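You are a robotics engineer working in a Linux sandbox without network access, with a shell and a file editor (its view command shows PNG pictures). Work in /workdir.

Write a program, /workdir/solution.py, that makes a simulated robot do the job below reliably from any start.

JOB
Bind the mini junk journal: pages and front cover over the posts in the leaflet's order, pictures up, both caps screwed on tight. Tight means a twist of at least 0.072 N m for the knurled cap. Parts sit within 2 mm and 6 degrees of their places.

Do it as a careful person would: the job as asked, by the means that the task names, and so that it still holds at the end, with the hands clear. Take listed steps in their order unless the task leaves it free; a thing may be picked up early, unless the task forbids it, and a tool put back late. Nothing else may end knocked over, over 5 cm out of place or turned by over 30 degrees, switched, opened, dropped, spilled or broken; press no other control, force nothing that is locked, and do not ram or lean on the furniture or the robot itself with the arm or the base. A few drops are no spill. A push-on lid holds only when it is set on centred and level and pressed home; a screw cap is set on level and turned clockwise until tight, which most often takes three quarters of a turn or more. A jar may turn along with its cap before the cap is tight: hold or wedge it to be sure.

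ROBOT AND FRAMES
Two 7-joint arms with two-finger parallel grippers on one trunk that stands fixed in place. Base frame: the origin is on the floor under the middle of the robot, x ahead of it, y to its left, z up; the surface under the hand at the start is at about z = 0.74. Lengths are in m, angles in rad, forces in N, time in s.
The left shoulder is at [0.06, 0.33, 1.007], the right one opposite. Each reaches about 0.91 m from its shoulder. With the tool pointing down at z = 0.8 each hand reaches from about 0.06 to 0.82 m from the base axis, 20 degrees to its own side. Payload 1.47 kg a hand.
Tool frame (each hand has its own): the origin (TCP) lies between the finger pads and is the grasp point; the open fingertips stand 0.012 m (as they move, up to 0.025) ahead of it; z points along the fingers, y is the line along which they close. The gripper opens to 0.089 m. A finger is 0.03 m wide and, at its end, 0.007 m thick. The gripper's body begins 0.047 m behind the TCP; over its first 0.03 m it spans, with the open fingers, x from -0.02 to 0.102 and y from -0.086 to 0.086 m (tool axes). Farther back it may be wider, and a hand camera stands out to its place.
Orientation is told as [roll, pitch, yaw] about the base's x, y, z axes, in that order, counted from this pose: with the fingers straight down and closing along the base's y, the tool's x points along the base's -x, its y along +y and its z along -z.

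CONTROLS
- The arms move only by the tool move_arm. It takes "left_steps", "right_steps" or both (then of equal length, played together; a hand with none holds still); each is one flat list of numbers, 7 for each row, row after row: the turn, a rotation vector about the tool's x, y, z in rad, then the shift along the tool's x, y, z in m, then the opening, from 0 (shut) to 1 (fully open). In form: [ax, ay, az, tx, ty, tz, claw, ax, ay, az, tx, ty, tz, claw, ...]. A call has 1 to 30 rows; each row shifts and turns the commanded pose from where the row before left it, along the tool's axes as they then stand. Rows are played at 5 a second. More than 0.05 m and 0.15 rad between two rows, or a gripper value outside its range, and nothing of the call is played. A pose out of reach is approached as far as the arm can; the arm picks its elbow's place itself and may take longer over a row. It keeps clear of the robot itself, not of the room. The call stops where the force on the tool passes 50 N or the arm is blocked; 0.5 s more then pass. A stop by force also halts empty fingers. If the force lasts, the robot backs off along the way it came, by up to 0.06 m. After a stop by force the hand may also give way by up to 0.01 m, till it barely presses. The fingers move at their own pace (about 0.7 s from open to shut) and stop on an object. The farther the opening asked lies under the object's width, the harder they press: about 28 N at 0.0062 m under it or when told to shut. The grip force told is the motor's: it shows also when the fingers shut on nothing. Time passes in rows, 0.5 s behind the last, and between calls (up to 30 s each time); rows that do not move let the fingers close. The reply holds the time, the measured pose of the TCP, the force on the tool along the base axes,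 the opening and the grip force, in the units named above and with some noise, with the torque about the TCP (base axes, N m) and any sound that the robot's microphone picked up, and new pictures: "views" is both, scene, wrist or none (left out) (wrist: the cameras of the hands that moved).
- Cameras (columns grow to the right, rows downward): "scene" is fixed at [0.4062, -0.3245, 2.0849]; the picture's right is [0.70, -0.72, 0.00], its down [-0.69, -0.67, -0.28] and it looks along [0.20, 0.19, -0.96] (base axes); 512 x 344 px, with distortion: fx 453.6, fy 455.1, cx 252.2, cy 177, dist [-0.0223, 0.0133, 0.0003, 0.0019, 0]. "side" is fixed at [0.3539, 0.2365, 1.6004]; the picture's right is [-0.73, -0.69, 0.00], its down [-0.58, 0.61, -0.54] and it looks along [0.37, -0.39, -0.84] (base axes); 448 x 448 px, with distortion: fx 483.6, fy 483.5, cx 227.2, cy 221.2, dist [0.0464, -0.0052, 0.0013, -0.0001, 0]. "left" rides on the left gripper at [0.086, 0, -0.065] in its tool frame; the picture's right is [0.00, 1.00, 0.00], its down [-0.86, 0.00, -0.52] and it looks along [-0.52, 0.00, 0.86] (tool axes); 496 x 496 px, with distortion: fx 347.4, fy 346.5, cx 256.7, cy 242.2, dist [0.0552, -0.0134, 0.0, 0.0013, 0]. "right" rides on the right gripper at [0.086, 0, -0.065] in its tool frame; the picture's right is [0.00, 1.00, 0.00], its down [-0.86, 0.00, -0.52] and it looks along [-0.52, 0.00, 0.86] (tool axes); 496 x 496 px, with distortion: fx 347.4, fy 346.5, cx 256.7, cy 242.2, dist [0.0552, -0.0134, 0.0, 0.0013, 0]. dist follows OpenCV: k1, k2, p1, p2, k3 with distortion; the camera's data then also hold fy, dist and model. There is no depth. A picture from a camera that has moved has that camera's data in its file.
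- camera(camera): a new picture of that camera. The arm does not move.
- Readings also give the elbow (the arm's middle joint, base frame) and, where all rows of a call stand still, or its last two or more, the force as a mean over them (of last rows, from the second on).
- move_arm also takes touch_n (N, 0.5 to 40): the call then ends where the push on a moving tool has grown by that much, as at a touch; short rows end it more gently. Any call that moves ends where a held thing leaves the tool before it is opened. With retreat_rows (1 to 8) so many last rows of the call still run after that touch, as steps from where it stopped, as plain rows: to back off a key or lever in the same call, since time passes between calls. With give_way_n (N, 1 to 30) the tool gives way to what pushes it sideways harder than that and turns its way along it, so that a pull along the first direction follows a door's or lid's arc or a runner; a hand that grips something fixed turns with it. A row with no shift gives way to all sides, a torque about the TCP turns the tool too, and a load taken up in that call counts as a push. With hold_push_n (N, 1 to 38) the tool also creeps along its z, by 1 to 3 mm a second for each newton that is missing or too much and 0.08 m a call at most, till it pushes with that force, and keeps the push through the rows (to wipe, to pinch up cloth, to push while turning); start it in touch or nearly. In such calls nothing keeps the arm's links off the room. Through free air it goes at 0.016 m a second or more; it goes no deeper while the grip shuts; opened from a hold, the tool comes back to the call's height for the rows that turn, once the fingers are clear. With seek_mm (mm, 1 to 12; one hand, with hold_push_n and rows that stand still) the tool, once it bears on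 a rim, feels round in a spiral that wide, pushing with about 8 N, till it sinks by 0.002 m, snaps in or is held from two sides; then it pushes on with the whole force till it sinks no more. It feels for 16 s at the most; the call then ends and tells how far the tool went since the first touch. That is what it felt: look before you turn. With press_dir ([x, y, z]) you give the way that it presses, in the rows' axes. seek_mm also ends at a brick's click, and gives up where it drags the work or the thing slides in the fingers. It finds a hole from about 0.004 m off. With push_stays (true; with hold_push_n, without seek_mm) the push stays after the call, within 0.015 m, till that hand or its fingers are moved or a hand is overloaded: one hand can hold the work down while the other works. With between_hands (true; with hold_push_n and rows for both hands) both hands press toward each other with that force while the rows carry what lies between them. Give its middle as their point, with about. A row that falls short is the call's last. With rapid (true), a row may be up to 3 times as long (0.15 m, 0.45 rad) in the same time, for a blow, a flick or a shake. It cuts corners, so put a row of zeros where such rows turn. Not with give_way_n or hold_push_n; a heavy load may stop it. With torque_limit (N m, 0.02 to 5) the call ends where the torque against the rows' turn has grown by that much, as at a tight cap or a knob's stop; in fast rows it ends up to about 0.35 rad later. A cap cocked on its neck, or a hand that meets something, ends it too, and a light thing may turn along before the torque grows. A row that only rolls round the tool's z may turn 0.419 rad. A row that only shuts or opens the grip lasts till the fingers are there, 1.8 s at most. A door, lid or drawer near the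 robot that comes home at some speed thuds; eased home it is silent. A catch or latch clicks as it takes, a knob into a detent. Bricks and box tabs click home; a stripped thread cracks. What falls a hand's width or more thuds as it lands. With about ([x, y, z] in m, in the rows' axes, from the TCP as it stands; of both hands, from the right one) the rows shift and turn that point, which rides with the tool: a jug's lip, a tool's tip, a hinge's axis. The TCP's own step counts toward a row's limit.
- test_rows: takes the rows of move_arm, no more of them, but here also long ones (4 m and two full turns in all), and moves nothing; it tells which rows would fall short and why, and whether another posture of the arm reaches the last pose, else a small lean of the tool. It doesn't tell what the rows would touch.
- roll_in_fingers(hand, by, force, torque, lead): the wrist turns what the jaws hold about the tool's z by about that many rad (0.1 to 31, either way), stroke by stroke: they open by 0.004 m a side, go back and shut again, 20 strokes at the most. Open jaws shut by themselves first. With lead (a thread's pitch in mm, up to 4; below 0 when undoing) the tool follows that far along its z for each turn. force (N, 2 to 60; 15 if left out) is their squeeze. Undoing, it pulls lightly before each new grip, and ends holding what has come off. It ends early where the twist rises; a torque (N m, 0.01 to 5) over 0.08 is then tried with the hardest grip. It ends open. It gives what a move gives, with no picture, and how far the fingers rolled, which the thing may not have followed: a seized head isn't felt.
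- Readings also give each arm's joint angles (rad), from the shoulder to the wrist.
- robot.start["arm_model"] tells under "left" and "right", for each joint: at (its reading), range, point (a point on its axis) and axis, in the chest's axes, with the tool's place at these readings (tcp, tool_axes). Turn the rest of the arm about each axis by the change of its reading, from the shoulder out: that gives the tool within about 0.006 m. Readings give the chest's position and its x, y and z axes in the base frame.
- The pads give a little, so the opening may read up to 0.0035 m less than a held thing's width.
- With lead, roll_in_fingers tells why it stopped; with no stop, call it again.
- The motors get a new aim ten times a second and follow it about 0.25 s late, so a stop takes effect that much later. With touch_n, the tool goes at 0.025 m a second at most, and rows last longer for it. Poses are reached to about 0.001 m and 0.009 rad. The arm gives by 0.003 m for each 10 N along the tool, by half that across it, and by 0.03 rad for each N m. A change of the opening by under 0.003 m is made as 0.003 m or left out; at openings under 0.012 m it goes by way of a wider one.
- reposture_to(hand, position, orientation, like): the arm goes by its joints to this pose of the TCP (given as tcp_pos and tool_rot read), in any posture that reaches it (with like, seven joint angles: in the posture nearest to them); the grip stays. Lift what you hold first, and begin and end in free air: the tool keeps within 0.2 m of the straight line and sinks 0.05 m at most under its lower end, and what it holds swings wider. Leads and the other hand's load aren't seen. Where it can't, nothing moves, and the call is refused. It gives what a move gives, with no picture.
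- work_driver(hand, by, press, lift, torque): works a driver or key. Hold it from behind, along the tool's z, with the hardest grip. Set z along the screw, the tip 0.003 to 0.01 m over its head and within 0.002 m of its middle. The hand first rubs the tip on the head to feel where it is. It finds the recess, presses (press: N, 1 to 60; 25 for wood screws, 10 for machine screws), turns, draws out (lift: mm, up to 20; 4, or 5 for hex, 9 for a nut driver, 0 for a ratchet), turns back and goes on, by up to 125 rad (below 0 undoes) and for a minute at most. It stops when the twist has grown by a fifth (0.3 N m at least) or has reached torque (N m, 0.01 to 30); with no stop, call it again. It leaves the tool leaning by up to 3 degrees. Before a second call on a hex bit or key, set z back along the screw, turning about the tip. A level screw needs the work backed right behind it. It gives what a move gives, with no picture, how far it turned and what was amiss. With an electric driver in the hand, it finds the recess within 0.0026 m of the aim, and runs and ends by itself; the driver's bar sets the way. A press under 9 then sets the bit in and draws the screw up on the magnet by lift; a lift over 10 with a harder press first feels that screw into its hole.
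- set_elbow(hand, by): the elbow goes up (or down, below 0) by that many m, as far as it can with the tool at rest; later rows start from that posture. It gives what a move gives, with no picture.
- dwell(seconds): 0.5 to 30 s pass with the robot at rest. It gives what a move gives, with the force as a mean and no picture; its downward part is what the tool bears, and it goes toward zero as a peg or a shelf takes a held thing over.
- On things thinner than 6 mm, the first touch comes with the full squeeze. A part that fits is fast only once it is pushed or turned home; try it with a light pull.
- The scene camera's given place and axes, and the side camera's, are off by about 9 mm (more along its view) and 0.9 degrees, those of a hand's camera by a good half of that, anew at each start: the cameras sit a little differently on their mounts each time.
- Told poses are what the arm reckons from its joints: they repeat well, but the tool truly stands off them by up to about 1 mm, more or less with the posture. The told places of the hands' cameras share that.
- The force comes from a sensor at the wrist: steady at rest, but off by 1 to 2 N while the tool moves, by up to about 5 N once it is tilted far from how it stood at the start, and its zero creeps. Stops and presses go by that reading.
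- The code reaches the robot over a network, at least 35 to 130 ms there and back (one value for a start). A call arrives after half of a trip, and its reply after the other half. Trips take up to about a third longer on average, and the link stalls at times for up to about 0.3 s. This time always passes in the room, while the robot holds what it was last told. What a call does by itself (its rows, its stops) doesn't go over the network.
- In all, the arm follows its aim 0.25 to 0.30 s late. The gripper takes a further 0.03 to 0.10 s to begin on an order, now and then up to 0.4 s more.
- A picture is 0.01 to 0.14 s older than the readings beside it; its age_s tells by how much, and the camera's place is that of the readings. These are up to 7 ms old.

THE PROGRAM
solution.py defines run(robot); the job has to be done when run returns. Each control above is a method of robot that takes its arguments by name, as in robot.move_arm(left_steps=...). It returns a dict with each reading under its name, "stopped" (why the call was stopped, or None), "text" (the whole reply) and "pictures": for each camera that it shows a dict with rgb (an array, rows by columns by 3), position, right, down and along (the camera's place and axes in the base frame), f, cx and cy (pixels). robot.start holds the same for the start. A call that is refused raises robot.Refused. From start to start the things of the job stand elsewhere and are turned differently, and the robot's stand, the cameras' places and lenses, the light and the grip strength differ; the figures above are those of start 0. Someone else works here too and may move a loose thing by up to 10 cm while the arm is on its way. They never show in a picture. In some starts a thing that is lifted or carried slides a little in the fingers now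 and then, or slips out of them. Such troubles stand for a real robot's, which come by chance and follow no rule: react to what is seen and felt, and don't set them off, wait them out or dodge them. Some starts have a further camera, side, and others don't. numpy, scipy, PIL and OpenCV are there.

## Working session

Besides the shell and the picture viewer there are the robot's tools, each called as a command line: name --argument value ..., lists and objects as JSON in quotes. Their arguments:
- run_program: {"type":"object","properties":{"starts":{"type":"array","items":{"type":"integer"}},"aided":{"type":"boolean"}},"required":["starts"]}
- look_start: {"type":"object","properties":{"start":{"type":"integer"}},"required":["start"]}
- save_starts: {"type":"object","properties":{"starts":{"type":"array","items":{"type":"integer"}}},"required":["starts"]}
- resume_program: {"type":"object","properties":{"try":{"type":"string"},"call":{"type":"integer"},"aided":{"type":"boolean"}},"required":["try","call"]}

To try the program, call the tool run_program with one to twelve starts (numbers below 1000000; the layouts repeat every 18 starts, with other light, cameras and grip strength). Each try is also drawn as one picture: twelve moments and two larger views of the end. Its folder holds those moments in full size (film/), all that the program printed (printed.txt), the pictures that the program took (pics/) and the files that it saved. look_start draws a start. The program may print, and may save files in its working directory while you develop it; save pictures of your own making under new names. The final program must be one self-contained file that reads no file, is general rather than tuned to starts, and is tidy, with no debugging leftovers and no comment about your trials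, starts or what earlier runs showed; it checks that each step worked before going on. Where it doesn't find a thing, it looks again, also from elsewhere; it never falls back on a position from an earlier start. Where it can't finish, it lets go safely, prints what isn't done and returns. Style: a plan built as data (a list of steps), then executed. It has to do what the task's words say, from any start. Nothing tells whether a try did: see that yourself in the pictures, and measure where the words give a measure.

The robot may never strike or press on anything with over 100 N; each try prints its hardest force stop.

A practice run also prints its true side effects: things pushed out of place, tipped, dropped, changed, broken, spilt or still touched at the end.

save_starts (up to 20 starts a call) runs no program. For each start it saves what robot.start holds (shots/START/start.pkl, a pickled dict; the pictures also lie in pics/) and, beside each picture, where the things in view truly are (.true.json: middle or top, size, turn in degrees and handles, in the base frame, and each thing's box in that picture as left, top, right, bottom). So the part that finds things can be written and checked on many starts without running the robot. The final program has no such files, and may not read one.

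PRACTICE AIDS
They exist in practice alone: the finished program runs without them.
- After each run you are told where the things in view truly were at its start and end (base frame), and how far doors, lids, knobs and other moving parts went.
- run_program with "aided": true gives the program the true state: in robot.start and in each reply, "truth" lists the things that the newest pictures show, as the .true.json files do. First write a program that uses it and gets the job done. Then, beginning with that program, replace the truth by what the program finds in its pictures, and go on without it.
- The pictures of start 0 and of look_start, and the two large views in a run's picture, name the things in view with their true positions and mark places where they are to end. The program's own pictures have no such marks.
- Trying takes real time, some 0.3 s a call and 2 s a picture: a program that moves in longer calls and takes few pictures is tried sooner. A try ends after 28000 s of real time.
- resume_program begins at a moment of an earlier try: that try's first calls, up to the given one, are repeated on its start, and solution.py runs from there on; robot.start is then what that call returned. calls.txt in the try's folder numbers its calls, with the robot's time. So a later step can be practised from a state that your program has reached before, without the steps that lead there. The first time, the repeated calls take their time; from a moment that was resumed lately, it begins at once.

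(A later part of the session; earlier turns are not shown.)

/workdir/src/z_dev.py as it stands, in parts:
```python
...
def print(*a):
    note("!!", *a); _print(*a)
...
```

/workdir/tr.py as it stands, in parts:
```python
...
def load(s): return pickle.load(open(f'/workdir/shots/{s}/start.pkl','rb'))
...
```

```bash
cd /workdir; cat src/b_vision.py
```

```text
# ---------------------------------------------------------------- pictures

class View:
    """A picture of a hand camera.  `mount` corrects the told place of the camera."""

    def __init__(self, picture, mount):
        self.rgb = np.asarray(picture["rgb"], np.float32)
        u, _, v = np.linalg.svd(np.array([picture[k] for k in ("right", "down", "along")]).T)
        self.told = frame(u @ v, picture["position"])
        self.mount = mount
        self.focal = np.array([picture["f"], picture.get("fy", picture["f"])])
        self.centre = np.array([picture["cx"], picture["cy"]])
        self.lens = np.array(picture.get("dist", np.zeros(5)), float)
        white = self._white()
        balanced = (cv2.GaussianBlur(self.rgb, (0, 0), 0.9) + 1) / white
        self.yellowness = (self.rgb / white @ (0, 2, -2)).astype(np.float32)
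        logs = np.log(balanced)
        self.chroma = np.dstack([logs[..., 0] - logs[..., 1], logs[..., 2] - logs[..., 1]])
        self.saturation = np.linalg.norm(self.chroma, axis=2)
        self.brightness = balanced.max(axis=2)
        self.clear = self._not_fingers()

    def _white(self):
        pixels = self.rgb[::4, ::4].reshape(-1, 3) + 1
        tint = np.log(pixels) - np.log(pixels).mean(axis=1, keepdims=True)
        level = pixels.mean(axis=1)
        grey = (np.abs(tint).max(axis=1) < 0.14) & (level > 70)
        if grey.sum() < 100:
            return np.full(3, 180.0, np.float32)
        return np.exp(np.median(tint[grey], axis=0)) * np.percentile(level[grey], 75)

    def _not_fingers(self):
        dark = ((self.brightness < 0.33) & (self.saturation < 0.25)) | (self.brightness < 0.13)
        dark = cv2.morphologyEx(dark.astype(np.uint8), cv2.MORPH_OPEN, np.ones((5, 5)))
        _, labels = cv2.connectedComponents(dark)
        fingers = np.isin(labels, labels[-1][labels[-1] > 0]).astype(np.uint8)
        clear = 1 - cv2.dilate(fingers, np.ones((9, 9)))
        clear[:3], clear[-3:], clear[:, :3], clear[:, -3:] = 0, 0, 0, 0
        return clear.astype(np.float32)

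    @property
    def pose(self):
        return self.told @ self.mount

    @property
    def eye(self):
        return self.pose[:3, 3]

    def project(self, points, mount=None):
        pose = self.pose if mount is None else self.told @ mount
        local = (points - pose[:3, 3]) @ pose[:3, :3]
        depth = np.maximum(local[..., 2], 1e-3)
        x, y = np.clip(local[..., 0] / depth, -1.5, 1.5), np.clip(local[..., 1] / depth, -1.5, 1.5)
        k1, k2, p1, p2, k3 = self.lens
        r = x * x + y * y
        gain = 1 + r * (k1 + r * (k2 + r * k3))
        bent = np.stack([x * gain + 2 * p1 * x * y + p2 * (r + 2 * x * x),
                         y * gain + 2 * p2 * x * y + p1 * (r + 2 * y * y)], axis=-1)
        return bent * self.focal + self.centre

    def ray(self, pixel):
        bent = ((np.asarray(pixel, float) - self.centre) / self.focal).reshape(1, 1, 2)
        ray = self.pose[:3, :3] @ np.r_[cv2.undistortPoints(bent, np.eye(3), self.lens).ravel(), 1]
        return ray / np.linalg.norm(ray)

    def likeness(self, colour):
        """How much each pixel looks like the colour, 0 to 1."""
        if colour == "table":
            return ramp(self.saturation, 0.2, 0.12) * ramp(self.brightness, 0.35, 0.45)
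        a, b = COLOURS[colour]
        off = np.abs(wrap(np.arctan2(self.chroma[..., 1], self.chroma[..., 0]) - np.arctan2(b, a)))
        slack = {"brown": 0.14, "maroon": 0.2, "pink": 0.22, "yellow": 0.2, "brass": 0.25}
        slack = slack.get(colour, 0.35)
        like = ramp(off, 1.4 * slack, 0.6 * slack)
        like *= ramp(self.saturation / np.hypot(a, b), 0.35, 0.55)
        if colour == "brown":
            like *= ramp(self.brightness, 0.85, 0.7)
        return like.astype(np.float32)

    def on_level(self, point, height):
        """The point at this height that is seen in the same place."""
        return point + (self.eye - point) * (height - point[2]) / (self.eye[2] - point[2])

    def sample(self, image, points):
        return lookup(image, self.project(points))


def ramp(values, zero, one):
    return np.clip((values - zero) / (one - zero), 0.0, 1.0)


def lookup(image, pixels, how=cv2.INTER_LINEAR):
    grid = pixels.astype(np.float32)
    if grid.ndim == 2:
        return cv2.remap(image, grid[None], None, how)[0]
    return cv2.remap(image, grid, None, how)


def plane_grid(centre, radius, step):
    """A level square of points; rows run along x and columns along y."""
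    span = np.arange(-round(radius / step), round(radius / step) + 1) * step
    x, y = np.meshgrid(span, span, indexing="ij")
    return np.dstack([x + centre[0], y + centre[1], np.full_like(x, centre[2])])


# ---------------------------------------------------------------- finding things roughly

def search_sheet(view, sheet, centre, radius, allowed=None):
    """Best match of the sheet's coloured rectangle on the level of `centre`: (score, pose)."""
    step = 0.002
    grid = plane_grid(centre, radius + 0.06, step)
    clear = view.sample(view.clear, grid)
    own = view.sample(view.likeness(sheet.colour), grid) * clear
    band = view.sample(view.likeness("maroon"), grid) * clear * (sheet.colour == "brown")
    pale = view.sample(ramp(view.saturation, 0.34, 0.24), grid) * clear
    inside = np.hypot(*(grid[..., :2] - centre[:2]).transpose(2, 0, 1)) <= radius
    if allowed is not None:
        inside &= allowed(grid)
    inside &= cv2.blur(own, (21, 21)) > 0.15
    if not inside.any():
        return 0.0, None
    rows, cols = np.nonzero(inside)
    window = np.s_[max(rows.min() - 33, 0):rows.max() + 34, max(cols.min() - 33, 0):cols.max() + 34]
    grid, clear, own, band, pale, inside = (a[window] for a in (grid, clear, own, band, pale, inside))

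    def share(image, mask):
        kernel = mask.astype(np.float32) / mask.sum()
        seen = cv2.filter2D(clear, -1, kernel, borderType=cv2.BORDER_CONSTANT)
        return cv2.filter2D(image, -1, kernel, borderType=cv2.BORDER_CONSTANT) / np.maximum(seen, 0.7)

    patch = plane_grid((0, 0, 0), 0.066, step)
    best = (0.0, None)
    for yaw in np.arange(0, 2 * np.pi if sheet.colour == "brown" else np.pi, np.pi / 30):
        x, y, _ = (patch @ turn(UP * yaw)).transpose(2, 0, 1)
        out = np.maximum(np.abs(x) - sheet.width / 2, np.abs(y) - sheet.length / 2)
        if sheet.name == "back cover":
            score = (0.6 * share(own, (out < 0) & (x > BAND_EDGE)) - 0.3
                     + 0.7 * share(band, (out < 0) & (x < BAND_EDGE)))
        else:
            score = share(own - band, out < 0)
        if sheet.name == "front cover":
            off_label = np.maximum(np.abs(x - LABEL[0]) - 0.015, np.abs(y - LABEL[1]) - 0.005)
            beside = share(own, (off_label > 0.002) & (out < 0) & (np.abs(y) < 0.016))
            score += 0.4 * np.minimum(share(pale, off_label < -0.001), beside) - 0.15
        score = (score - 0.7 * share(own + band, (out > 0.001) & (out < 0.009))) * inside
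        index = np.unravel_index(np.argmax(score), score.shape)
        if score[index] > best[0]:
            best = (float(score[index]), flat_pose(*grid[index], yaw))
    return best


def search_caps(view, centre, radius):
    """Places on the level of `centre` where a brass thing of a cap's size is seen."""
    step = 0.001
    grid = plane_grid(centre, radius + 0.02, step)
    clear = view.sample(view.clear, grid)
    brass = view.sample(view.likeness("brass"), grid) * clear > 0.5
    brass = cv2.morphologyEx(brass.astype(np.uint8), cv2.MORPH_CLOSE, np.ones((3, 3)))
    brass = cv2.morphologyEx(brass, cv2.MORPH_OPEN, np.ones((3, 3)))
    count, labels, stats, _ = cv2.connectedComponentsWithStats(brass)
    found = []
    for label in range(1, count):
        if 70 < stats[label, cv2.CC_STAT_AREA] < 420:
            cells = np.argwhere(labels == label)
            short, long = sorted(cv2.minAreaRect(cells.astype(np.float32))[1])
            place = grid[labels == label].mean(axis=0)
            if short > 8 and long < 30 and gap(place, centre) < radius:
                found.append(place)
    return sorted(found, key=lambda place: gap(place, centre))


# ---------------------------------------------------------------- fitting shapes to edges

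def sheet_edges(sheet, eye):
    """Points of the outline as seen from `eye` (the sheet's frame), with outward normals."""
    points, normals = [], []
    for nx, ny, count in ((1, 0, 26), (-1, 0, 26), (0, 1, 16), (0, -1, 16)):
        normal = np.array([nx, ny, 0.0])
        middle = normal * (sheet.width / 2, sheet.length / 2, 0)
        if (eye - middle) @ normal > 0:
            middle[2] = -sheet.thickness
        along = np.array([ny * sheet.width, nx * sheet.length, 0])
        points.append(middle + np.linspace(-0.46, 0.46, count)[:, None] * along)
        normals.append(np.tile(normal, (count, 1)))
    normals = np.vstack(normals)
    return np.vstack(points), np.cross(UP, normals), normals


def hole_edges():
    normals = np.vstack([ring(14)] * 2)
    points = np.repeat(np.c_[HOLES, [0, 0]], 14, axis=0) + HOLE_RADIUS * normals
    return points, np.cross(UP, normals), -normals


def round_edges(profile, base, eye, with_foot=True):
    """The silhouette of an upright turned part, as points, tangents and outward normals."""
    rims = np.vstack([base + radius * ring(48) + UP * height for radius, height in profile])
    look = (base - eye) / np.linalg.norm(base - eye)
    across = np.linalg.svd(look[None])[2][1:]
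    rays = rims - eye
    seen = (rays @ across.T) / (rays @ look)[:, None]
    hull = cv2.convexHull((seen * 1e3).astype(np.float32), returnPoints=False).ravel()
    points, tangents = [], []
    for i, j in zip(hull, np.roll(hull, -1)):
        if with_foot or max(i, j) >= 48:
            side = rims[j] - rims[i]
            count = max(1, round(np.linalg.norm(side) / 0.0008))
            points += [rims[i] + side * (k + 0.5) / count for k in range(count)]
            tangents += [side / np.linalg.norm(side)] * count
    points, tangents = np.array(points), np.array(tangents)
    normals = np.cross(tangents, look)
    normals *= np.sign(np.sum(normals * (points - points.mean(axis=0)), axis=1))[:, None]
    return points, tangents, normals


def joined(*edge_sets):
    return tuple(np.vstack(parts) for parts in zip(*edge_sets))


@dataclass
class Edges:
    """Model points (in a thing's frame) matched with edges of one picture."""
    view: View
    points: np.ndarray
    pixels: np.ndarray
    normals: np.ndarray
    found: np.ndarray
    visible: np.ndarray

    def misses(self, pose, mount=None):
        pixels = self.view.project(apply(pose, self.points), mount)
        return np.sum((pixels - self.pixels) * self.normals, axis=1)

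    def support(self, pose, within=0.8):
        """The share of the visible outline that lies on an edge."""
        hits = self.found & (np.abs(self.misses(pose)) < within)
        return hits.sum() / max(self.visible.sum(), len(hits) / 2)


def match_edges(view, model, pose, reach, mask=None):
    """Looks across the outline for the strongest edge within `reach` pixels; with `mask`,
    for the place where that mask ends."""
    points, tangents, outward = model(apply(np.linalg.inv(pose), view.eye))
    pixels = view.project(apply(pose, points))
    along = view.project(apply(pose, points + 1e-4 * tangents)) - pixels
    along /= np.maximum(np.linalg.norm(along, axis=1, keepdims=True), 1e-9)
    normals = along[:, ::-1] * (1, -1)
    away = view.project(apply(pose, points + 1e-4 * outward)) - pixels
    normals *= np.where(np.sum(normals * away, axis=1) < 0, -1, 1)[:, None]
    steps = np.arange(-reach - 2, reach + 2.01, 0.5)
    lines = pixels[:, None] + steps[None, :, None] * normals[:, None]
    image = view.rgb if mask is None else mask
    profiles = sum(lookup(image, lines + k * along[:, None], cv2.INTER_CUBIC) for k in (-1, 0, 1)) / 3
    if mask is None:
        strength = np.linalg.norm(gaussian_filter1d(profiles, 1.5, axis=1, order=1), axis=2)
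    else:
        strength = -100 * gaussian_filter1d(profiles, 3, axis=1, order=1)
    peak = 4 + np.argmax(strength[:, 4:-4], axis=1)
    before, top, after = (strength[np.arange(len(peak)), peak + k] for k in (-1, 0, 1))
    offset = steps[peak] + np.clip(0.25 * (before - after) / np.minimum(before - 2 * top + after, -1e-6), -1, 1)
    edge = pixels + offset[:, None] * normals
    visible = lookup(view.clear, pixels) > 0.9
    found = visible & (top >= np.maximum(before, after)) & (top > (1.0 if mask is None else 3.0))
    return Edges(view, points, edge, normals, found & (lookup(view.clear, edge) > 0.9), visible)


def solve_pose(edges, pose, prior, slack, scale):
    """The pose that fits the edges best, held to `prior` as loosely as `slack` (six values)."""
    slack = np.asarray(slack)
    x = offset_of(np.linalg.inv(prior) @ pose)
    for _ in range(6):
        misses = edges.misses(prior @ nudge(x))
        slopes = np.array([edges.misses(prior @ nudge(x + d)) - misses for d in np.eye(6) * 1e-6]).T / 1e-6
        weights = edges.found / (1 + (misses / scale) ** 2) / scale ** 2
        matrix = slopes.T @ (slopes * weights[:, None]) + np.diag(slack ** -2.0)
        x -= np.linalg.solve(matrix, slopes.T @ (weights * misses) + x / slack ** 2)
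    return prior @ nudge(x)


def fit(view, model, pose, slack, reaches, mask=None):
    """Fits a model from coarse to fine: (pose, edges)."""
    prior = pose
    for reach in reaches:
        edges = match_edges(view, model, pose, reach, mask)
        pose = solve_pose(edges, pose, prior, slack, max(0.35, reach / 5))
    return pose, edges


LYING = (0.02, 0.02, 0.02, 0.002, 0.002, 0.2)       # level, at any height
ON_LEVEL = (0.02, 0.02, 1e-5, 1e-4, 1e-4, 0.2)      # level, at a known height
SLIDING = (0.002, 0.002, 1e-5, 1e-4, 1e-4, 1e-4)    # only shifted a little on its level
LOOSE = (0.02, 0.02, 0.02, 0.15, 0.15, 0.2)         # may also be tilted


def sheet_model(sheet):
    def model(eye):
        outline = sheet_edges(sheet, eye)
        return outline if sheet.name == "back cover" else joined(outline, hole_edges())
    return model


def sheet_mask(view, sheet):
    mask = view.likeness(sheet.colour)
    return np.maximum(mask, view.likeness("maroon")) if sheet.name == "back cover" else mask


def hole_contrast(view, pose):
    """How plainly the holes (or posts) show at their places."""
    contrast = 0.0
    for hole in np.c_[HOLES, [0, 0]]:
        inner, outer = (np.log(view.sample(view.rgb, apply(pose, hole + r * ring(16))) + 10)
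                        for r in (0.0018, 0.0045))
        contrast += np.linalg.norm(inner - np.median(outer, axis=0), axis=1).mean()
        contrast -= np.linalg.norm(outer - np.median(outer, axis=0), axis=1).mean()
    return contrast


def lace_share(view, sheet):
    """How much of the sheet's top face is pale, as the lace on its picture side is."""
    points = plane_grid((0, 0, 0), 1.0, 0.025) * (0.016, 0.042, 0) + (0.008, 0, 0)
    saturation = view.sample(view.saturation, apply(sheet.pose, points))
    return np.mean(saturation < 0.6 * np.median(saturation))


def fit_sheet(view, sheet, pose, slack, either_way=True):
    """Refines a rough pose of a sheet by its outline and holes: (pose, edges)."""
    pose, _ = fit(view, lambda eye: sheet_edges(sheet, eye), pose, slack, (20, 12, 6, 4),
                  sheet_mask(view, sheet))
    pose, _ = fit(view, lambda eye: sheet_edges(sheet, eye), pose, slack, (3, 2))
    other_way = pose @ flat_pose(0, 0, 0, np.pi)
    if either_way and sheet.colour in PAGE_COLOURS and hole_contrast(view, other_way) > hole_contrast(view, pose):
        pose = other_way
    return fit(view, sheet_model(sheet), pose, slack, (2, 1.5))


def post_tips(journal):
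    """The tips of the posts, for the pose of the back cover."""
    return apply(journal, POST_TIPS)


def posts_model(posts):
    return lambda eye: joined(*(round_edges(POST_PROFILE, POST_TIPS[post], eye, False) for post in posts))


def cap_model(attitude="upright"):
    rotation = turn((0, {"upright": 0, "lying": np.pi / 2, "upside down": np.pi}[attitude], 0))
    return lambda eye: tuple(part @ rotation.T for part in round_edges(CAP_PROFILE, np.zeros(3), eye @ rotation))


def fit_cap(view, cap):
    """Refines the pose of a cap on its level.  Returns the share of its outline that is found."""
    cap.pose, edges = fit(view, cap_model(cap.attitude), cap.pose, ON_LEVEL, (6, 3, 2, 1.5), view.yellowness)
    return edges.support(cap.pose)


def knurl_heading(view, place):
    """The direction of the ridges on top of a cap that lies."""
    patch = np.log(view.sample(view.rgb, plane_grid(place + UP * 0.0055, 0.003, 0.0002)).sum(axis=2) + 30)
    along_x, along_y = np.gradient(patch)
    return np.angle(np.sum((along_x + 1j * along_y) ** 2)) / 2 + np.pi / 2


def recognise_cap(view, place):
    """Tells from above what a cap rests on and whether it stands or lies; None if it is no cap."""
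    on_table = view.sample(view.likeness("table"), place + 0.012 * ring(24)).mean() > 0.3
    guesses = []
    for level in (0.0,) if on_table else (BOARD_HEIGHT, RISER_HEIGHT):
        middle = view.on_level(place, TABLE_Z + level + CAP_WIDTH / 2)
        heading = knurl_heading(view, middle)
        guesses += [Cap(flat_pose(*middle, heading))]
        guesses += [Cap(flat_pose(*middle, heading + swing), "lying") for swing in (0, np.pi)]
    scores = [fit_cap(view, guess) + 0.08 * (guess.attitude == "upright") for guess in guesses]
    note("recognise", scores, guesses[np.argmax(scores)].pose)  # dev
    return guesses[np.argmax(scores)] if max(scores) > 0.55 else None


def tell_ends_apart(view, cap):
    """Corrects which end of the cap is its head, by whether the end in view shows the dark bore."""
    eye = apply(np.linalg.inv(cap.pose), view.eye)
    end = frame(turn((0, np.sign(eye[0]) * np.pi / 2 * (cap.attitude == "lying"), 0))) @ frame(position=UP * 0.006)
    inner, outer = (view.sample(view.rgb, apply(cap.pose @ end, radius * ring(16))).sum(axis=1)
                    for radius in (0.0017, 0.0045))
    bore = np.percentile(np.log((outer + 10) / (inner + 10)), 25) > 0.25
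    if cap.attitude != "lying":
        cap.attitude = "upside down" if bore else "upright"
    elif abs(eye[0]) > 0.35 * eye[2] and bore == (eye[0] > 0):
        cap.pose = cap.pose @ flat_pose(0, 0, 0, np.pi)


def fit_small(view, model, pose, span, slack):
    """Fits a small model from the likeliest places within `span` of the pose: (pose, support)."""
    edges = match_edges(view, model, pose, 1)
    offsets = plane_grid((0, 0, 0), span, 0.0002)
    pixels = view.project(apply(pose, edges.points) + offsets.reshape(-1, 1, 3))
    logs = np.log(view.rgb + 20)
    contrast = np.linalg.norm(lookup(logs, pixels + edges.normals) - lookup(logs, pixels - edges.normals), axis=2)
    score = np.sqrt(contrast).mean(axis=1).reshape(offsets.shape[:2])
    peaks = score == maximum_filter(score, 5)
    starts = [np.zeros(3), *offsets[peaks][np.argsort(-score[peaks])[:3]]]
    fits = [fit(view, model, shifted(pose, start), slack, (2, 1.5, 1.5)) for start in starts]
    fitted, edges = max(fits, key=lambda f: f[1].support(f[0]) - 0.3 * gap(f[0][:3, 3], pose[:3, 3]) / span)
    return fitted, edges.support(fitted)


def solve_mount(matches, pose, mount):
    """The camera's mount, and the pose of a sheet on a known level, that explain all views."""
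    def unpack(x):
        return pose @ flat_pose(x[6], x[7], 0, x[8]), mount @ nudge(x[:6])

    def misses(x):
        return np.concatenate([m.misses(*unpack(x))[m.found] for m in matches] + [x[:6] / 0.02])
    return unpack(least_squares(misses, np.zeros(9), loss="soft_l1", f_scale=0.3, x_scale=1e-3).x)


# ---------------------------------------------------------------- the leaflet and the table

def colour_spots(view, colour):
    """Patches of full colour in a picture, as (ray, solid angle)."""
    full = view.saturation > 0.7 * np.hypot(*COLOURS[colour])
    mask = ((view.likeness(colour) * view.clear > 0.5) & full).astype(np.uint8)
    mask = cv2.morphologyEx(mask, cv2.MORPH_CLOSE, np.ones((3, 3)))
    _, _, stats, middles = cv2.connectedComponentsWithStats(mask)
    spots = []
    for area, middle in zip(stats[1:, cv2.CC_STAT_AREA], middles[1:]):
        if area > 60:
            ray = view.ray(middle)
            spots.append((ray, area * (ray @ view.pose[:3, 2]) ** 3 / view.focal.prod()))
    return spots


def printed_pages(first, second, colour):
    """Where both views see a patch of the colour that stands above the table: (area, place)."""
    for (ray_a, size_a), (ray_b, size_b) in product(colour_spots(first, colour), colour_spots(second, colour)):
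        a, b = np.linalg.lstsq(np.c_[ray_a, -ray_b], second.eye - first.eye, rcond=None)[0]
        on_a, on_b = first.eye + a * ray_a, second.eye + b * ray_b
        small, large = sorted((size_a * a * a, size_b * b * b))
        if (np.linalg.norm(on_a - on_b) < 0.008 and 0.25 < a < 0.9 and on_a[2] > TABLE_Z + 0.04
                and max(0.0005, large / 2) < small < 0.004):
            yield small, (on_a + on_b) / 2


@dataclass
class Leaflet:
    order: list
    middle: np.ndarray
    normal: np.ndarray

    def room(self, points):
        """How far the points are in front of the leaflet."""
        offset = points - self.middle
        return np.where(np.linalg.norm(offset[..., :2], axis=-1) < 0.3, offset @ self.normal, 1.0)


def read_leaflet(first, second):
    """Each cell of the leaflet shows the page to add large and in full colour."""
    places = {}
    for colour in PAGE_COLOURS:
        prints = list(printed_pages(first, second, colour))
        if not prints:
            return None
        places[colour] = max(prints, key=lambda found: found[0])[1]
    points = np.array(list(places.values()))
    middle = points.mean(axis=0)
    normal = np.linalg.svd(points - middle)[2][2]
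    normal *= np.sign(normal @ (first.eye - middle))
    if np.abs((points - middle) @ normal).max() > 0.008 or np.linalg.norm(points - middle, axis=1).max() > 0.25:
        return None
    top, rightward = points[:, 2].max(), np.cross(UP, normal)
    order = sorted(places, key=lambda colour: (places[colour][2] < top - 0.04, places[colour] @ rightward))
    return Leaflet(order, middle, normal)


class Table:
    """A map of the table top, made from pictures that look down on it."""
    STEP = 0.003

    def __init__(self, views, leaflet=None):
        self.grid = plane_grid((0.7, -0.1, TABLE_Z + 0.008), 0.6, self.STEP)
        bare = np.any([view.sample(view.likeness("table") * view.clear, self.grid) > 0.5 for view in views], axis=0)
        _, labels, stats, _ = cv2.connectedComponentsWithStats(
            cv2.morphologyEx(bare.astype(np.uint8), cv2.MORPH_OPEN, np.ones((15, 15))))
        if len(stats) < 2:
            raise Trouble("the table is not in sight")
        largest = labels == 1 + np.argmax(stats[1:, cv2.CC_STAT_AREA])
        top = cv2.fillConvexPoly(np.zeros(bare.shape, np.uint8), cv2.convexHull(cv2.findNonZero(largest.astype(np.uint8))), 1)
        self.inland = self._distances(top)
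        self.top = (top > 0) & (leaflet is None or leaflet.room(self.grid) > 0)
        specks = cv2.morphologyEx((~bare).astype(np.uint8), cv2.MORPH_OPEN, np.ones((3, 3)))
        self.free = self.top & (specks == 0)
        self.distance = self._distances(self.free) - self._distances(~self.free)

    def _distances(self, mask):
        return cv2.distanceTransform(mask.astype(np.uint8), cv2.DIST_L2, 5) * self.STEP

    def _cells(self, points):
        cells = np.rint((points[..., :2] - self.grid[0, 0, :2]) / self.STEP).astype(int)
        return tuple(np.moveaxis(np.clip(cells, 0, len(self.grid) - 1), -1, 0))

    def covers(self, points):
        return self.top[self._cells(points)] & (self.from_edge(points) > 0.008)

    def room(self, points):
        """The distance to the nearest fixed thing, below 0 inside it."""
        return self.distance[self._cells(points)]

    def from_edge(self, points):
        return self.inland[self._cells(points)]

    def forget(self, thing, margin):
        """Takes a loose thing off the map."""
        taken = ~(self.free | (self.top & (thing.distance(self.grid) < margin)))
        self.free = cv2.morphologyEx(taken.astype(np.uint8), cv2.MORPH_OPEN, np.ones((3, 3))) == 0
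        self.distance = self._distances(self.free) - self._distances(~self.free)
```

```bash
cd /workdir; ls runs | tail -20; cat runs/022_start9/notes.txt | cut -c1-220 | head -90; cat mkx.py x2.py; cat ed.py
```

```text
015_start0
015_start2
015_start3
015_start6
016_start0
017_start0
018_start10
018_start18
018_start9
019_start10
019_start11
019_start12
019_start15
019_start16
019_start19
019_start20
019_start21
020_start15
021_start16
022_start9
6 688s leaflet 2 Leaflet(order=['blue', 'yellow', 'green', 'pink', 'purple'], middle=array([ 1.0004562 , -0.05765494,  0.89871928]), normal=array([-0.86610304,  0.02609532,  0.49918389]))
6 688s == set the second cap on its post
11 700s survey front cover 0.910 <0.6560 -0.1000 0.7560 89.3>
11 700s caps [0.740 -0.261 0.746]
15 711s recognise [0.434 0.773 0.761] <0.7404 -0.2592 0.7464 161.7>
15 711s inspect lying <0.7404 -0.2592 0.7464 161.7>
15 711s cap grip right 0.990 (0.0, 0.012)
19 716s cap 0.898 <0.7398 -0.2598 0.7464 160.6>
22 722s take cap 0.0133 16.2 [-0.0293 0.261 -0.512] [-0.400 -0.100 0.200]
25 728s righted 0.0000 [0.682 -0.204 0.746] [0.369 -0.247 -1.2]
31 736s recognise [0.455 0.761 0.784] <0.6855 -0.2033 0.7464 -77.3>
31 736s inspect lying <0.6855 -0.2033 0.7464 -77.3>
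31 736s cap grip right -1.3 (0.0, 0.009)
35 743s cap 1.0 <0.6854 -0.2033 0.7464 -78.7>
38 749s take cap 0.0130 16.8 [0.123 -0.0029 0.288] [0.0000 0.0000 -0.200]
41 757s righted 1.1 [0.683 -0.204 0.746] [0.451 0.221 -0.120]
47 767s recognise [1.1 0.547 0.453] <0.6785 -0.2035 0.7464 61.6>
47 767s inspect upright <0.6785 -0.2035 0.7464 61.6>
51 773s locate front cover 0.953 0.750 <0.6558 -0.1011 0.7560 89.4>
51 773s cap grip right 0.158 (0.0, 0.0)
55 779s cap 1.0 <0.6780 -0.2039 0.7464 61.3>
58 784s take cap 0.0130 15.0 [-0.0729 -0.103 -0.313] [-0.300 0.300 0.0000]
61 788s held cap 0.395 [-0.188 -0.555 0.0001]
61 788s posts 0.737 [1.2 0.649 0.0001 1.2 0.649 0.0001] <0.6571 -0.1004 0.7430 89.4>
63 792s cap down True [0.378 0.129 -1.7] [-0.900 0.0000 -0.300]
66 795s held cap 0.500 [-0.237 -0.104 0.0000]
66 795s posts 0.711 [0.602 0.103 0.0001 0.602 0.103 0.0002] <0.6577 -0.1003 0.7430 89.4>
68 798s cap down True [0.434 0.360 -1.7] [-0.500 0.0000 0.0000]
71 802s held cap 0.474 [-0.0460 -0.293 -0.0003]
71 802s posts 0.632 [0.249 0.0203 0.0001 0.249 0.0203 0.0001] <0.6579 -0.1003 0.7430 89.4>
73 805s cap down True [-0.242 -0.417 -2.8] [-0.500 0.0000 0.200]
76 809s cap 0.667 <0.6874 -0.1199 0.7651 91.1>
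76 809s == screw the second cap tight
79 813s locate front cover 0.915 0.723 <0.6574 -0.1001 0.7560 89.9>
86 827s hold left [0.576 0.770 0.0510 1.7 -2.0 0.213 0.548] [0.934 -0.537 -2.1] [-2.6 3.2 9.8]
87 829s cap 0.667 <0.6881 -0.1204 0.7651 71.9>
91 838s stroke 0.0500 2.0 False 0.0000 [1.6 -1.9 -0.200] 27.8
95 849s stroke 0.0500 2.0 False 0.0000 [1.8 -1.9 0.100] 28.0
99 860s stroke 0.0500 2.0 False 0.0000 [2.3 -2.8 0.300] 28.0
103 872s stroke 0.0500 2.0 False 0.0100 [2.4 -2.8 -0.100] 28.0
108 885s stroke 0.0500 2.0 False 0.0100 [1.7 -3.3 1.3] 28.2
111 892s !! screw the second cap tight: the right arm fell short of a pose
117 901s == screw the second cap tight
122 910s locate front cover 0.928 0.741 <0.6589 -0.1021 0.7560 89.3>
129 924s hold left [1.1 0.871 -0.326 1.9 0.513 -0.312 -1.6] [0.840 -0.111 -2.2] [-4.2 3.9 10.3]
130 926s cap 0.667 <0.6898 -0.1226 0.7642 90.7>
134 935s stroke 0.0500 2.0 False 0.0000 [4.4 -1.2 0.400] 28.0
138 947s stroke 0.0500 2.0 False -0.0100 [2.1 -2.2 0.100] 27.7
143 960s stroke 0.0500 2.0 False -0.0100 [3.5 -2.5 0.400] 28.0
146 967s !! screw the second cap tight: the right arm fell short of a pose
152 975s == screw the second cap tight
157 983s locate front cover 0.936 0.741 <0.6610 -0.1045 0.7560 88.5>
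164 997s hold left [1.0 0.869 -0.262 1.8 0.567 -0.323 -1.7] [0.699 -0.665 -2.5] [-4.9 3.5 9.8]
165 998s cap 0.667 <0.6916 -0.1255 0.7637 88.1>
169 1008s stroke 0.0500 2.0 False 0.0100 [2.5 -2.2 0.300] 27.7
173 1019s stroke 0.0500 2.0 False 0.0000 [2.7 -2.4 0.600] 28.1
178 1031s stroke 0.0500 2.0 False 0.0000 [3.8 -2.4 0.500] 27.9
181 1038s !! screw the second cap tight: the right arm fell short of a pose
187 1046s == screw the second cap tight
192 1054s locate front cover 0.929 0.696 <0.6632 -0.1067 0.7560 87.5>
199 1068s hold left [0.948 0.867 -0.173 1.8 0.684 -0.330 -1.8] [1.4 -0.803 -2.5] [-3.7 2.6 9.5]
200 1069s cap 0.667 <0.6941 -0.1281 0.7633 86.1>
204 1078s stroke 0.0500 2.0 False 0.0000 [1.3 -1.6 0.600] 28.0
208 1087s STOP stopped in row 4 (right hand): the torque grew by the amount asked; the commanded pose is now the measured one
208 1087s stroke 0.0500 0.387 True -0.0300 [1.6 -0.200 0.200] 28.1
212 1099s STOP stopped in row 21 (right hand): the torque grew by the amount asked; the commanded pose is now the measured one
212 1099s stroke 0.110 0.609 True -0.0400 [1.3 -0.400 0.600] 28.1
216 1105s STOP stopped in row 3 (right hand): the torque grew by the amount asked; the commanded pose is now the measured one
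216 1105s stroke 0.110 0.0270 True -0.0500 [1.0 -0.100 0.500] 27.8
220 1110s STOP stopped in row 2 (right hand): the torque grew by the amount asked; the commanded pose is now the measured one
220 1110s stroke 0.0820 0.0070 True -0.0600 [1.4 0.300 0.200] 27.2
222 1112s tight after 18.5
227 1120s == draw the hands clear
228 1123s !! []
import sys,pickle,glob,numpy as np
run,body=sys.argv[1:3]
D=pickle.load(open(f'runs/{run}/log.pkl','rb'))
src=''.join(open(f).read() for f in sorted(glob.glob('src/[a-e]_*.py')))
st={k:v for k,v in D['start'].items() if k!='text'}
src+='\n_START=%r\n_MOUNTS=%r\n'%(st,{k:v.tolist() for k,v in D['mounts'].items()})
src+='''
def setup(robot):
    now=robot.start; robot.start=_START; b=Binder(robot)
    for a in b.arms:
        a.reading=now; a.aim=a.pose; a.mount=np.array(_MOUNTS[a.side]); a.opening=a.width
    return b
'''+open(body).read()+open('src/z_dev.py').read()
open('solution.py','w').write(src)
def resume_state(robot,n_sheets=6,tight=(),far=0):
    b=setup(robot)
    for a in b.arms: a.parked=False
    b.study_leaflet()
    b.stack+=([b.pages[c] for c in b.leaflet.order]+[b.front])[:n_sheets]
    b.tight_posts=list(tight); b.bare_posts=[p for p in (0,1) if p not in tight]; b.far_post=far
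    for p in tight: b.turned[p]=24
    return b
def sub(p,pairs):
    p='/workdir/src/'+p;s=open(p).read()
    for a,b in pairs:
        assert s.count(a)==1,(p,a,s.count(a))
        s=s.replace(a,b)
    open(p,'w').write(s)
def between(p,a,b,new):
    p='/workdir/src/'+p;s=open(p).read();i=s.index(a);j=s.index(b,i+1);open(p,'w').write(s[:i]+new+s[j:])
```

```bash
cd /workdir; for r in 019_start10 019_start16; do echo $r; grep -E "hold|stroke|cap |locate front" runs/$r/notes.txt | grep -v STOP | cut -c1-130 | tail -48; done; cat dv.py
```

```text
019_start10
283 487s stroke 0.0500 2.0 False 0.0000 [0.900 1.3 -0.400] 27.8
287 497s stroke 0.0500 2.0 False 0.0000 [1.5 -0.200 0.0000] 27.5
291 508s stroke 0.0500 2.0 False 0.0000 [-0.100 0.400 -0.100] 28.2
295 518s stroke 0.0500 2.0 False 0.0000 [3.2 0.600 0.0000] 28.0
299 528s stroke 0.0500 2.0 False 0.0000 [0.200 0.0000 -0.100] 28.3
303 539s stroke 0.0500 2.0 False -0.0100 [-0.400 1.2 -1.0] 27.7
307 550s stroke 0.0500 2.0 False 0.0000 [1.0 0.800 -0.400] 27.9
311 561s stroke 0.0500 2.0 False 0.0000 [0.300 0.200 -0.100] 27.5
315 571s stroke 0.0500 2.0 False 0.0200 [0.500 0.800 0.0000] 27.9
319 579s stroke 0.0500 0.306 True -0.0200 [1.5 0.0000 -0.100] 28.7
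323 591s stroke 0.110 0.634 True -0.0100 [1.1 -0.100 -0.200] 27.6
327 606s stroke 0.110 0.795 False 0.0600 [0.900 -0.500 -0.200] 27.8
331 611s stroke 0.0820 0.0060 True 0.0200 [0.900 -0.300 -0.100] 27.7
341 626s locate front cover 0.958 0.786 <0.6659 -0.1207 0.7560 -88.6>
358 657s locate front cover 0.928 0.759 <0.6669 -0.1209 0.7560 90.0>
358 657s == set the second cap on its post
364 672s cap grip [0.741 -0.0818 0.740] right 0.349 0.300
368 682s locate front cover 0.940 0.795 <0.6670 -0.1208 0.7560 90.0>
372 687s cap 0.703 <0.7414 -0.0808 0.7400 0.0>
375 692s take cap 0.0129 16.7 [-0.296 -0.390 -0.142] [-0.500 -1.6 0.200]
378 696s held cap 0.744 [-0.658 -0.986 -0.206]
380 700s cap down True [0.109 -0.190 -5.5] [0.0000 -1.9 0.500]
383 704s cap 0.730 <0.6981 -0.1401 0.7587 -0.0>
383 704s == screw the second cap tight
386 707s locate front cover 0.915 0.741 <0.6677 -0.1209 0.7560 90.1>
393 721s hold left [0.791 0.845 -0.0590 1.6 -1.4 0.480 0.382] [1.4 -0.312 -3.5] [-3.3 3.2 10.2]
394 722s cap 0.628 <0.6997 -0.1422 0.7587 0.0>
398 731s stroke 0.0500 2.0 False 0.0100 [2.3 -1.9 0.600] 28.0
402 743s stroke 0.0500 2.0 False 0.0100 [2.3 -2.5 0.400] 27.8
406 753s stroke 0.0500 2.0 False 0.0100 [3.3 -3.4 0.100] 28.8
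410 766s stroke 0.0500 2.0 False 0.0100 [1.7 -3.1 0.100] 27.5
414 776s stroke 0.0500 2.0 False 0.0000 [2.0 -2.8 0.400] 27.9
418 787s stroke 0.0500 2.0 False 0.0100 [2.4 -3.1 0.400] 27.9
422 798s stroke 0.0500 2.0 False 0.0000 [0.700 -2.8 0.500] 27.8
426 808s stroke 0.0500 2.0 False 0.0000 [0.900 -3.0 0.600] 27.8
430 819s stroke 0.0500 2.0 False 0.0000 [1.3 -2.6 0.200] 28.0
435 832s stroke 0.0500 2.0 False 0.0000 [1.7 -2.7 0.500] 27.9
437 834s !! screw the second cap tight: the right arm fell short of a pose
443 843s == screw the second cap tight
448 850s locate front cover 0.904 0.723 <0.6664 -0.1209 0.7560 89.6>
456 866s hold left [0.792 0.841 -0.0610 1.6 -1.4 0.478 0.389] [0.864 -1.5 -3.5] [-1.8 2.8 9.4]
457 867s cap 0.654 <0.6978 -0.1431 0.7567 -0.0>
461 878s stroke 0.0500 2.0 False 0.0000 [2.6 -1.4 0.700] 27.2
465 888s stroke 0.0500 2.0 False 0.0000 [1.8 -3.0 0.400] 27.8
469 896s stroke 0.0500 0.475 True -0.0300 [1.0 -1.1 0.500] 28.1
473 910s stroke 0.110 0.801 False 0.0400 [1.7 -2.6 0.800] 27.3
477 920s stroke 0.110 0.353 True -0.0300 [1.6 -1.2 0.100] 28.1
481 925s stroke 0.0820 0.0420 True -0.0300 [1.0 -0.100 0.400] 27.7
019_start16
246 444s stroke 0.0500 2.0 False -0.0300 [0.500 1.2 0.400] 28.7
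250 455s stroke 0.0500 2.0 False -0.0200 [1.1 0.300 0.500] 28.4
254 465s stroke 0.0500 2.0 False -0.0300 [1.4 1.2 0.300] 27.8
258 476s stroke 0.0500 2.0 False 0.0000 [2.2 1.7 0.400] 28.3
262 486s stroke 0.0500 2.0 False -0.0200 [0.300 1.5 0.500] 27.8
266 497s stroke 0.0500 2.0 False 0.0000 [2.5 1.9 0.300] 28.1
270 508s stroke 0.0500 2.0 False -0.0100 [1.5 2.5 0.600] 28.0
274 518s stroke 0.0500 2.0 False -0.0100 [2.5 1.9 0.500] 28.0
278 529s stroke 0.0500 2.0 False 0.0000 [1.6 3.0 0.500] 28.5
282 537s stroke 0.0500 0.337 True -0.0400 [1.1 0.500 0.500] 28.3
286 551s stroke 0.110 0.801 False 0.0400 [0.400 -0.100 0.300] 28.1
290 565s stroke 0.110 0.798 False 0.0300 [0.900 -0.100 0.600] 27.7
294 571s stroke 0.0820 0.0250 True -0.0500 [0.100 0.300 0.300] 28.0
304 588s locate front cover 0.946 0.723 <0.6574 -0.0995 0.7560 -88.9>
321 620s locate front cover 0.930 0.777 <0.6684 -0.0876 0.7560 89.7>
321 620s == set the second cap on its post
327 634s cap grip [0.819 0.0519 0.740] left -0.351 0.600
330 642s locate front cover 0.920 0.723 <0.6678 -0.0877 0.7560 89.7>
334 646s cap 0.973 <0.8187 0.0524 0.7400 0.0>
337 652s take cap 0.0127 15.5 [-0.410 -0.264 -0.266] [0.400 -0.100 0.100]
340 658s held cap 0.927 [-0.101 0.142 -0.0689]
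342 660s cap down False [-0.0202 -0.188 -5.1] [-0.100 0.200 2.8]
345 665s cap 0.973 <0.6985 -0.1077 0.7587 -0.0>
345 665s == screw the second cap tight
349 672s locate front cover 0.900 0.741 <0.6689 -0.0878 0.7560 89.7>
356 687s hold left [0.899 0.857 -0.110 1.8 0.826 -0.356 1.2] [0.723 -0.623 -1.5] [-3.1 1.7 10.0]
357 689s cap 0.551 <0.7003 -0.1081 0.7587 0.0>
361 698s stroke 0.0500 2.0 False 0.0100 [0.700 0.100 3.0] 27.9
365 710s stroke 0.0500 2.0 False 0.0100 [1.0 1.0 0.700] 27.7
369 720s stroke 0.0500 2.0 False -0.0200 [0.400 0.100 0.200] 27.9
373 731s stroke 0.0500 2.0 False 0.0000 [2.6 -0.800 0.700] 27.8
377 742s stroke 0.0500 2.0 False 0.0000 [2.5 -0.500 0.700] 28.0
381 753s stroke 0.0500 2.0 False 0.0000 [3.4 -1.5 0.400] 27.9
385 765s stroke 0.0500 2.0 False 0.0000 [3.2 -0.700 0.500] 27.9
389 775s stroke 0.0500 2.0 False 0.0000 [3.0 -1.6 0.300] 27.4
393 786s stroke 0.0500 2.0 False 0.0100 [1.9 -1.8 1.0] 28.1
397 797s stroke 0.0500 2.0 False 0.0000 [2.8 -2.0 0.600] 28.3
401 809s stroke 0.0500 2.0 False 0.0000 [2.9 -2.4 0.700] 27.3
406 823s stroke 0.0500 2.0 False 0.0000 [2.8 -2.4 0.500] 27.8
409 830s !! screw the second cap tight: the right arm fell short of a pose
414 837s == screw the second cap tight
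418 844s locate front cover 0.917 0.741 <0.6732 -0.0902 0.7560 87.7>
425 858s hold left [0.824 0.855 -0.0350 1.8 0.813 -0.365 1.1] [0.851 -0.221 -1.6] [-1.7 1.9 9.6]
426 859s cap 0.603 <0.7030 -0.1117 0.7562 0.0>
430 867s stroke 0.0500 0.532 True -0.0300 [0.300 0.600 0.800] 27.7
434 882s stroke 0.110 0.721 True -0.0400 [0.100 0.400 0.200] 28.2
438 888s stroke 0.110 0.0310 True -0.0400 [0.300 0.500 0.200] 27.7
442 893s stroke 0.0820 0.0110 True -0.0400 [0.0000 0.800 0.500] 27.7
import glob,pickle,time,re,sys
exec(''.join(open(f).read() for f in sorted(glob.glob('/workdir/src/[a-e]_*.py'))))
def note(*a): pass
np.set_printoptions(precision=2,suppress=True,linewidth=160)
class Log:
    def __init__(s,run):
        d=pickle.load(open(f'/workdir/runs/{run}/log.pkl','rb'));s.m=d['mounts'];s.L={e[0]:e for e in d['log']};s.start=d['start']
        s.notes=[l.split(' ',2) for l in open(f'/workdir/runs/{run}/notes.txt').read().split('\n') if re.match(r'\d+ \d+s ',l)]
    def side(s,n): return next(iter(s.L[n][3]['pictures']))
    def view(s,n): k=s.side(n); return View(s.L[n][3]['pictures'][k],s.m[k])
    def tool(s,n,k=None):
        k=k or s.side(n);r=s.L[n][3];return frame(Rotation.from_euler('xyz',r[k+'_tool_rot']).as_matrix()@TOOL_DOWN,r[k+'_tcp_pos'])
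    def find(s,key): return [(int(n),t) for n,_,t in s.notes if t.startswith(key)]
    def pics(s,a,b): return [n for n in range(a,b+1) if n in s.L and s.L[n][3].get('pictures')]
def pose_in(t):
    x,y,z,a=map(float,re.findall(r'<(.*?)>',t)[-1].split());return flat_pose(x,y,z,np.radians(a))
def crop(v,c,r,k,pts=()):
    u=np.rint(v.project(np.array(c,float))).astype(int);im=cv2.copyMakeBorder(v.rgb.astype(np.uint8)[...,::-1],200,200,200,200,0)
    u=np.clip(u,-100,595);im=cv2.resize(im[u[1]-r+200:u[1]+r+200,u[0]-r+200:u[0]+r+200],None,fx=k,fy=k,interpolation=cv2.INTER_CUBIC)
    for P,col in pts:
        for p in P: cv2.circle(im,tuple(np.rint((p-u+r+.5)*k-.5).astype(int).tolist()),1,col,-1)
    return im
def grid(ims,cols,out='/workdir/v/a.png'):
    h=max(i.shape[0] for i in ims);w=max(i.shape[1] for i in ims)
    ims=[cv2.copyMakeBorder(i,0,h-i.shape[0],0,w-i.shape[1],0) for i in ims]
    while len(ims)%cols: ims.append(np.zeros_like(ims[0]))
    cv2.imwrite(out,np.vstack([np.hstack(ims[i:i+cols]) for i in range(0,len(ims),cols)]))
def leaflet_of(L):
    P=L.pics(L.find('== read')[0][0]+1,L.find('leaflet')[0][0]);V=[L.view(n) for n in P]
    for a,b in combinations(V,2):
        f=read_leaflet(a,b)
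        if f:return f
def survey_views(L): return [L.view(n) for n in L.pics(L.find('== find')[0][0]+1,L.find('survey')[0][0])]
```

```bash
cd /workdir; cat > t12.py <<'E'
import pickle,numpy as np,sys
np.set_printoptions(precision=2,suppress=True,linewidth=200)
D=pickle.load(open(f'runs/{sys.argv[1]}/log.pkl','rb'))
a,b=int(sys.argv[2]),int(sys.argv[3])
r0=l0=None
for n,k,kw,o in D['log']:
    if a<=n<=b:
        if r0 is None: r0=np.array(o['right_tcp_pos']);l0=np.array(o['left_tcp_pos'])
        print(n,k[:6],'R',1e3*(np.array(o['right_tcp_pos'])-r0),np.array(o['right_tool_rot']),o['right_force'],o['right_grip_width'],'L',1e3*(np.array(o['left_tcp_pos'])-l0),o['left_force'],o['left_grip_width'])
E
python3 t12.py 022_start9 86 112
```

```text
86 move_a R [0. 0. 0.] [ 0.    0.   -2.82] [-0.4, 0.1, 0.4] 0.0238 L [0. 0. 0.] [-2.6, 3.2, 9.8] 0.0
87 move_a R [0. 0. 0.] [ 0.    0.   -2.82] [-0.4, 0.1, 0.4] 0.0238 L [0. 0. 0.] [-2.8, 3.3, 9.7] 0.0
88 move_a R [  0.4  -1.  -57. ] [ 0.    0.   -1.81] [-0.5, 0.2, 0.0] 0.0238 L [0. 0. 0.] [-3.0, 3.5, 9.8] 0.0
89 move_a R [  0.7  -1.2 -76.1] [ 0.    0.   -1.82] [0.0, -0.1, 0.0] 0.0238 L [0. 0. 0.] [-3.0, 3.2, 9.8] 0.0
90 move_a R [  1.8  -1.9 -75.9] [ 0.    0.   -1.82] [2.5, -0.1, -0.1] 0.013 L [-0.1 -0.2 -0.1] [-3.1, 3.1, 9.7] 0.0
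91 move_a R [  2.   -2.6 -76.4] [-0.    0.01  2.46] [1.6, -1.9, -0.2] 0.013 L [-0.1 -0.2 -0.1] [-3.4, 3.8, 10.1] 0.0
92 move_a R [  0.7  -1.3 -75.8] [-0.    0.    2.47] [-0.3, 0.4, 0.1] 0.0241 L [-0.1 -0.2 -0.1] [-3.3, 3.7, 9.9] 0.0
93 move_a R [  1.2  -1.3 -75.5] [ 0.01  0.   -1.82] [0.1, -0.1, 0.2] 0.0241 L [-0.1 -0.3 -0.1] [-3.6, 3.7, 10.4] 0.0
94 move_a R [  1.6  -2.1 -75.9] [ 0.01 -0.   -1.82] [1.8, -1.0, -0.4] 0.013 L [-0.1 -0.4 -0.2] [-3.4, 3.4, 9.9] 0.0
95 move_a R [  2.2  -3.4 -76.2] [-0.    0.01  2.46] [1.8, -1.9, 0.1] 0.013 L [-0.1 -0.5 -0.2] [-3.1, 3.4, 9.8] 0.0
96 move_a R [  1.3  -1.4 -76.2] [-0.    0.01  2.46] [-0.1, 0.0, 0.0] 0.0241 L [-0.1 -0.5 -0.2] [-2.8, 3.3, 9.7] 0.0
97 move_a R [  1.   -1.8 -76. ] [ 0.   -0.   -1.81] [-0.6, -0.2, 0.0] 0.0241 L [-0.1 -0.5 -0.2] [-3.0, 3.4, 9.7] 0.0
98 move_a R [  1.6  -2.3 -75.9] [ 0.01 -0.   -1.82] [1.1, -1.8, 1.0] 0.013 L [-0.2 -0.3 -0.2] [-3.1, 3.2, 9.7] 0.0
99 move_a R [  2.1  -3.4 -76.2] [-0.    0.01  2.46] [2.3, -2.8, 0.3] 0.013 L [-0.1 -0.3 -0.2] [-2.8, 3.2, 9.5] 0.0
100 move_a R [  1.9  -3.3 -76. ] [-0.    0.01  2.46] [-0.6, 0.2, 0.4] 0.0241 L [-0.1 -0.3 -0.2] [-3.1, 3.2, 9.5] 0.0
101 move_a R [  1.   -1.4 -76.7] [ 0.   -0.   -1.81] [-0.3, 0.3, -0.3] 0.0241 L [-0.1 -0.3 -0.2] [-3.2, 3.3, 9.8] 0.0
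102 move_a R [  1.9  -1.8 -76.3] [ 0.01 -0.   -1.82] [2.1, -0.1, 0.1] 0.013 L [-0.2 -0.4 -0.2] [-3.0, 3.2, 9.7] 0.0
103 move_a R [  2.5  -4.1 -76.7] [0.   0.01 2.46] [2.4, -2.8, -0.1] 0.013 L [-0.2 -0.5 -0.3] [-2.5, 2.4, 9.1] 0.0
104 move_a R [  0.8  -1.4 -75.9] [-0.    0.    2.46] [-0.3, 0.3, -0.1] 0.0241 L [-0.2 -0.5 -0.3] [-2.8, 3.0, 9.6] 0.0
105 move_a R [  0.6  -1.3 -76.2] [ 0.    0.   -1.82] [-0.2, 0.4, 0.0] 0.0241 L [-0.2 -0.5 -0.3] [-2.8, 2.9, 9.2] 0.0
106 move_a R [  1.8  -2.1 -75.7] [ 0.    0.   -1.82] [1.7, -1.3, 0.8] 0.013 L [-0.2 -0.7 -0.3] [-2.7, 3.0, 9.3] 0.0
107 move_a R [  2.8  -4.2 -76. ] [0.   0.   2.46] [1.7, -3.2, 1.3] 0.013 L [-0.2 -0.6 -0.3] [-3.1, 3.3, 9.7] 0.0
108 move_a R [  2.8  -4.2 -76. ] [0.   0.   2.46] [1.7, -3.3, 1.3] 0.013 L [-0.2 -0.6 -0.3] [-2.8, 2.8, 9.4] 0.0
109 move_a R [  2.6  -4.2 -75.8] [0.   0.   2.46] [-0.3, 0.2, 0.2] 0.0241 L [-0.2 -0.6 -0.3] [-2.7, 2.8, 9.4] 0.0
110 move_a R [ -1.3   1.2 -76.1] [ 0.    0.   -1.82] [-0.1, 0.0, 0.3] 0.0241 L [-0.2 -0.7 -0.3] [-2.6, 2.7, 9.4] 0.0
111 move_a R [ -1.2   1.2 -75.9] [ 0.    0.   -1.82] [-0.1, 0.2, 0.2] 0.0241 L [-0.2 -0.7 -0.3] [-2.7, 2.8, 9.6] 0.0
112 move_a R [ -1.3   1.2 -75.7] [ 0.    0.   -1.82] [-0.1, 0.0, 0.4] 0.0353 L [-0.2 -0.7 -0.3] [-2.8, 2.9, 9.4] 0.0
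```

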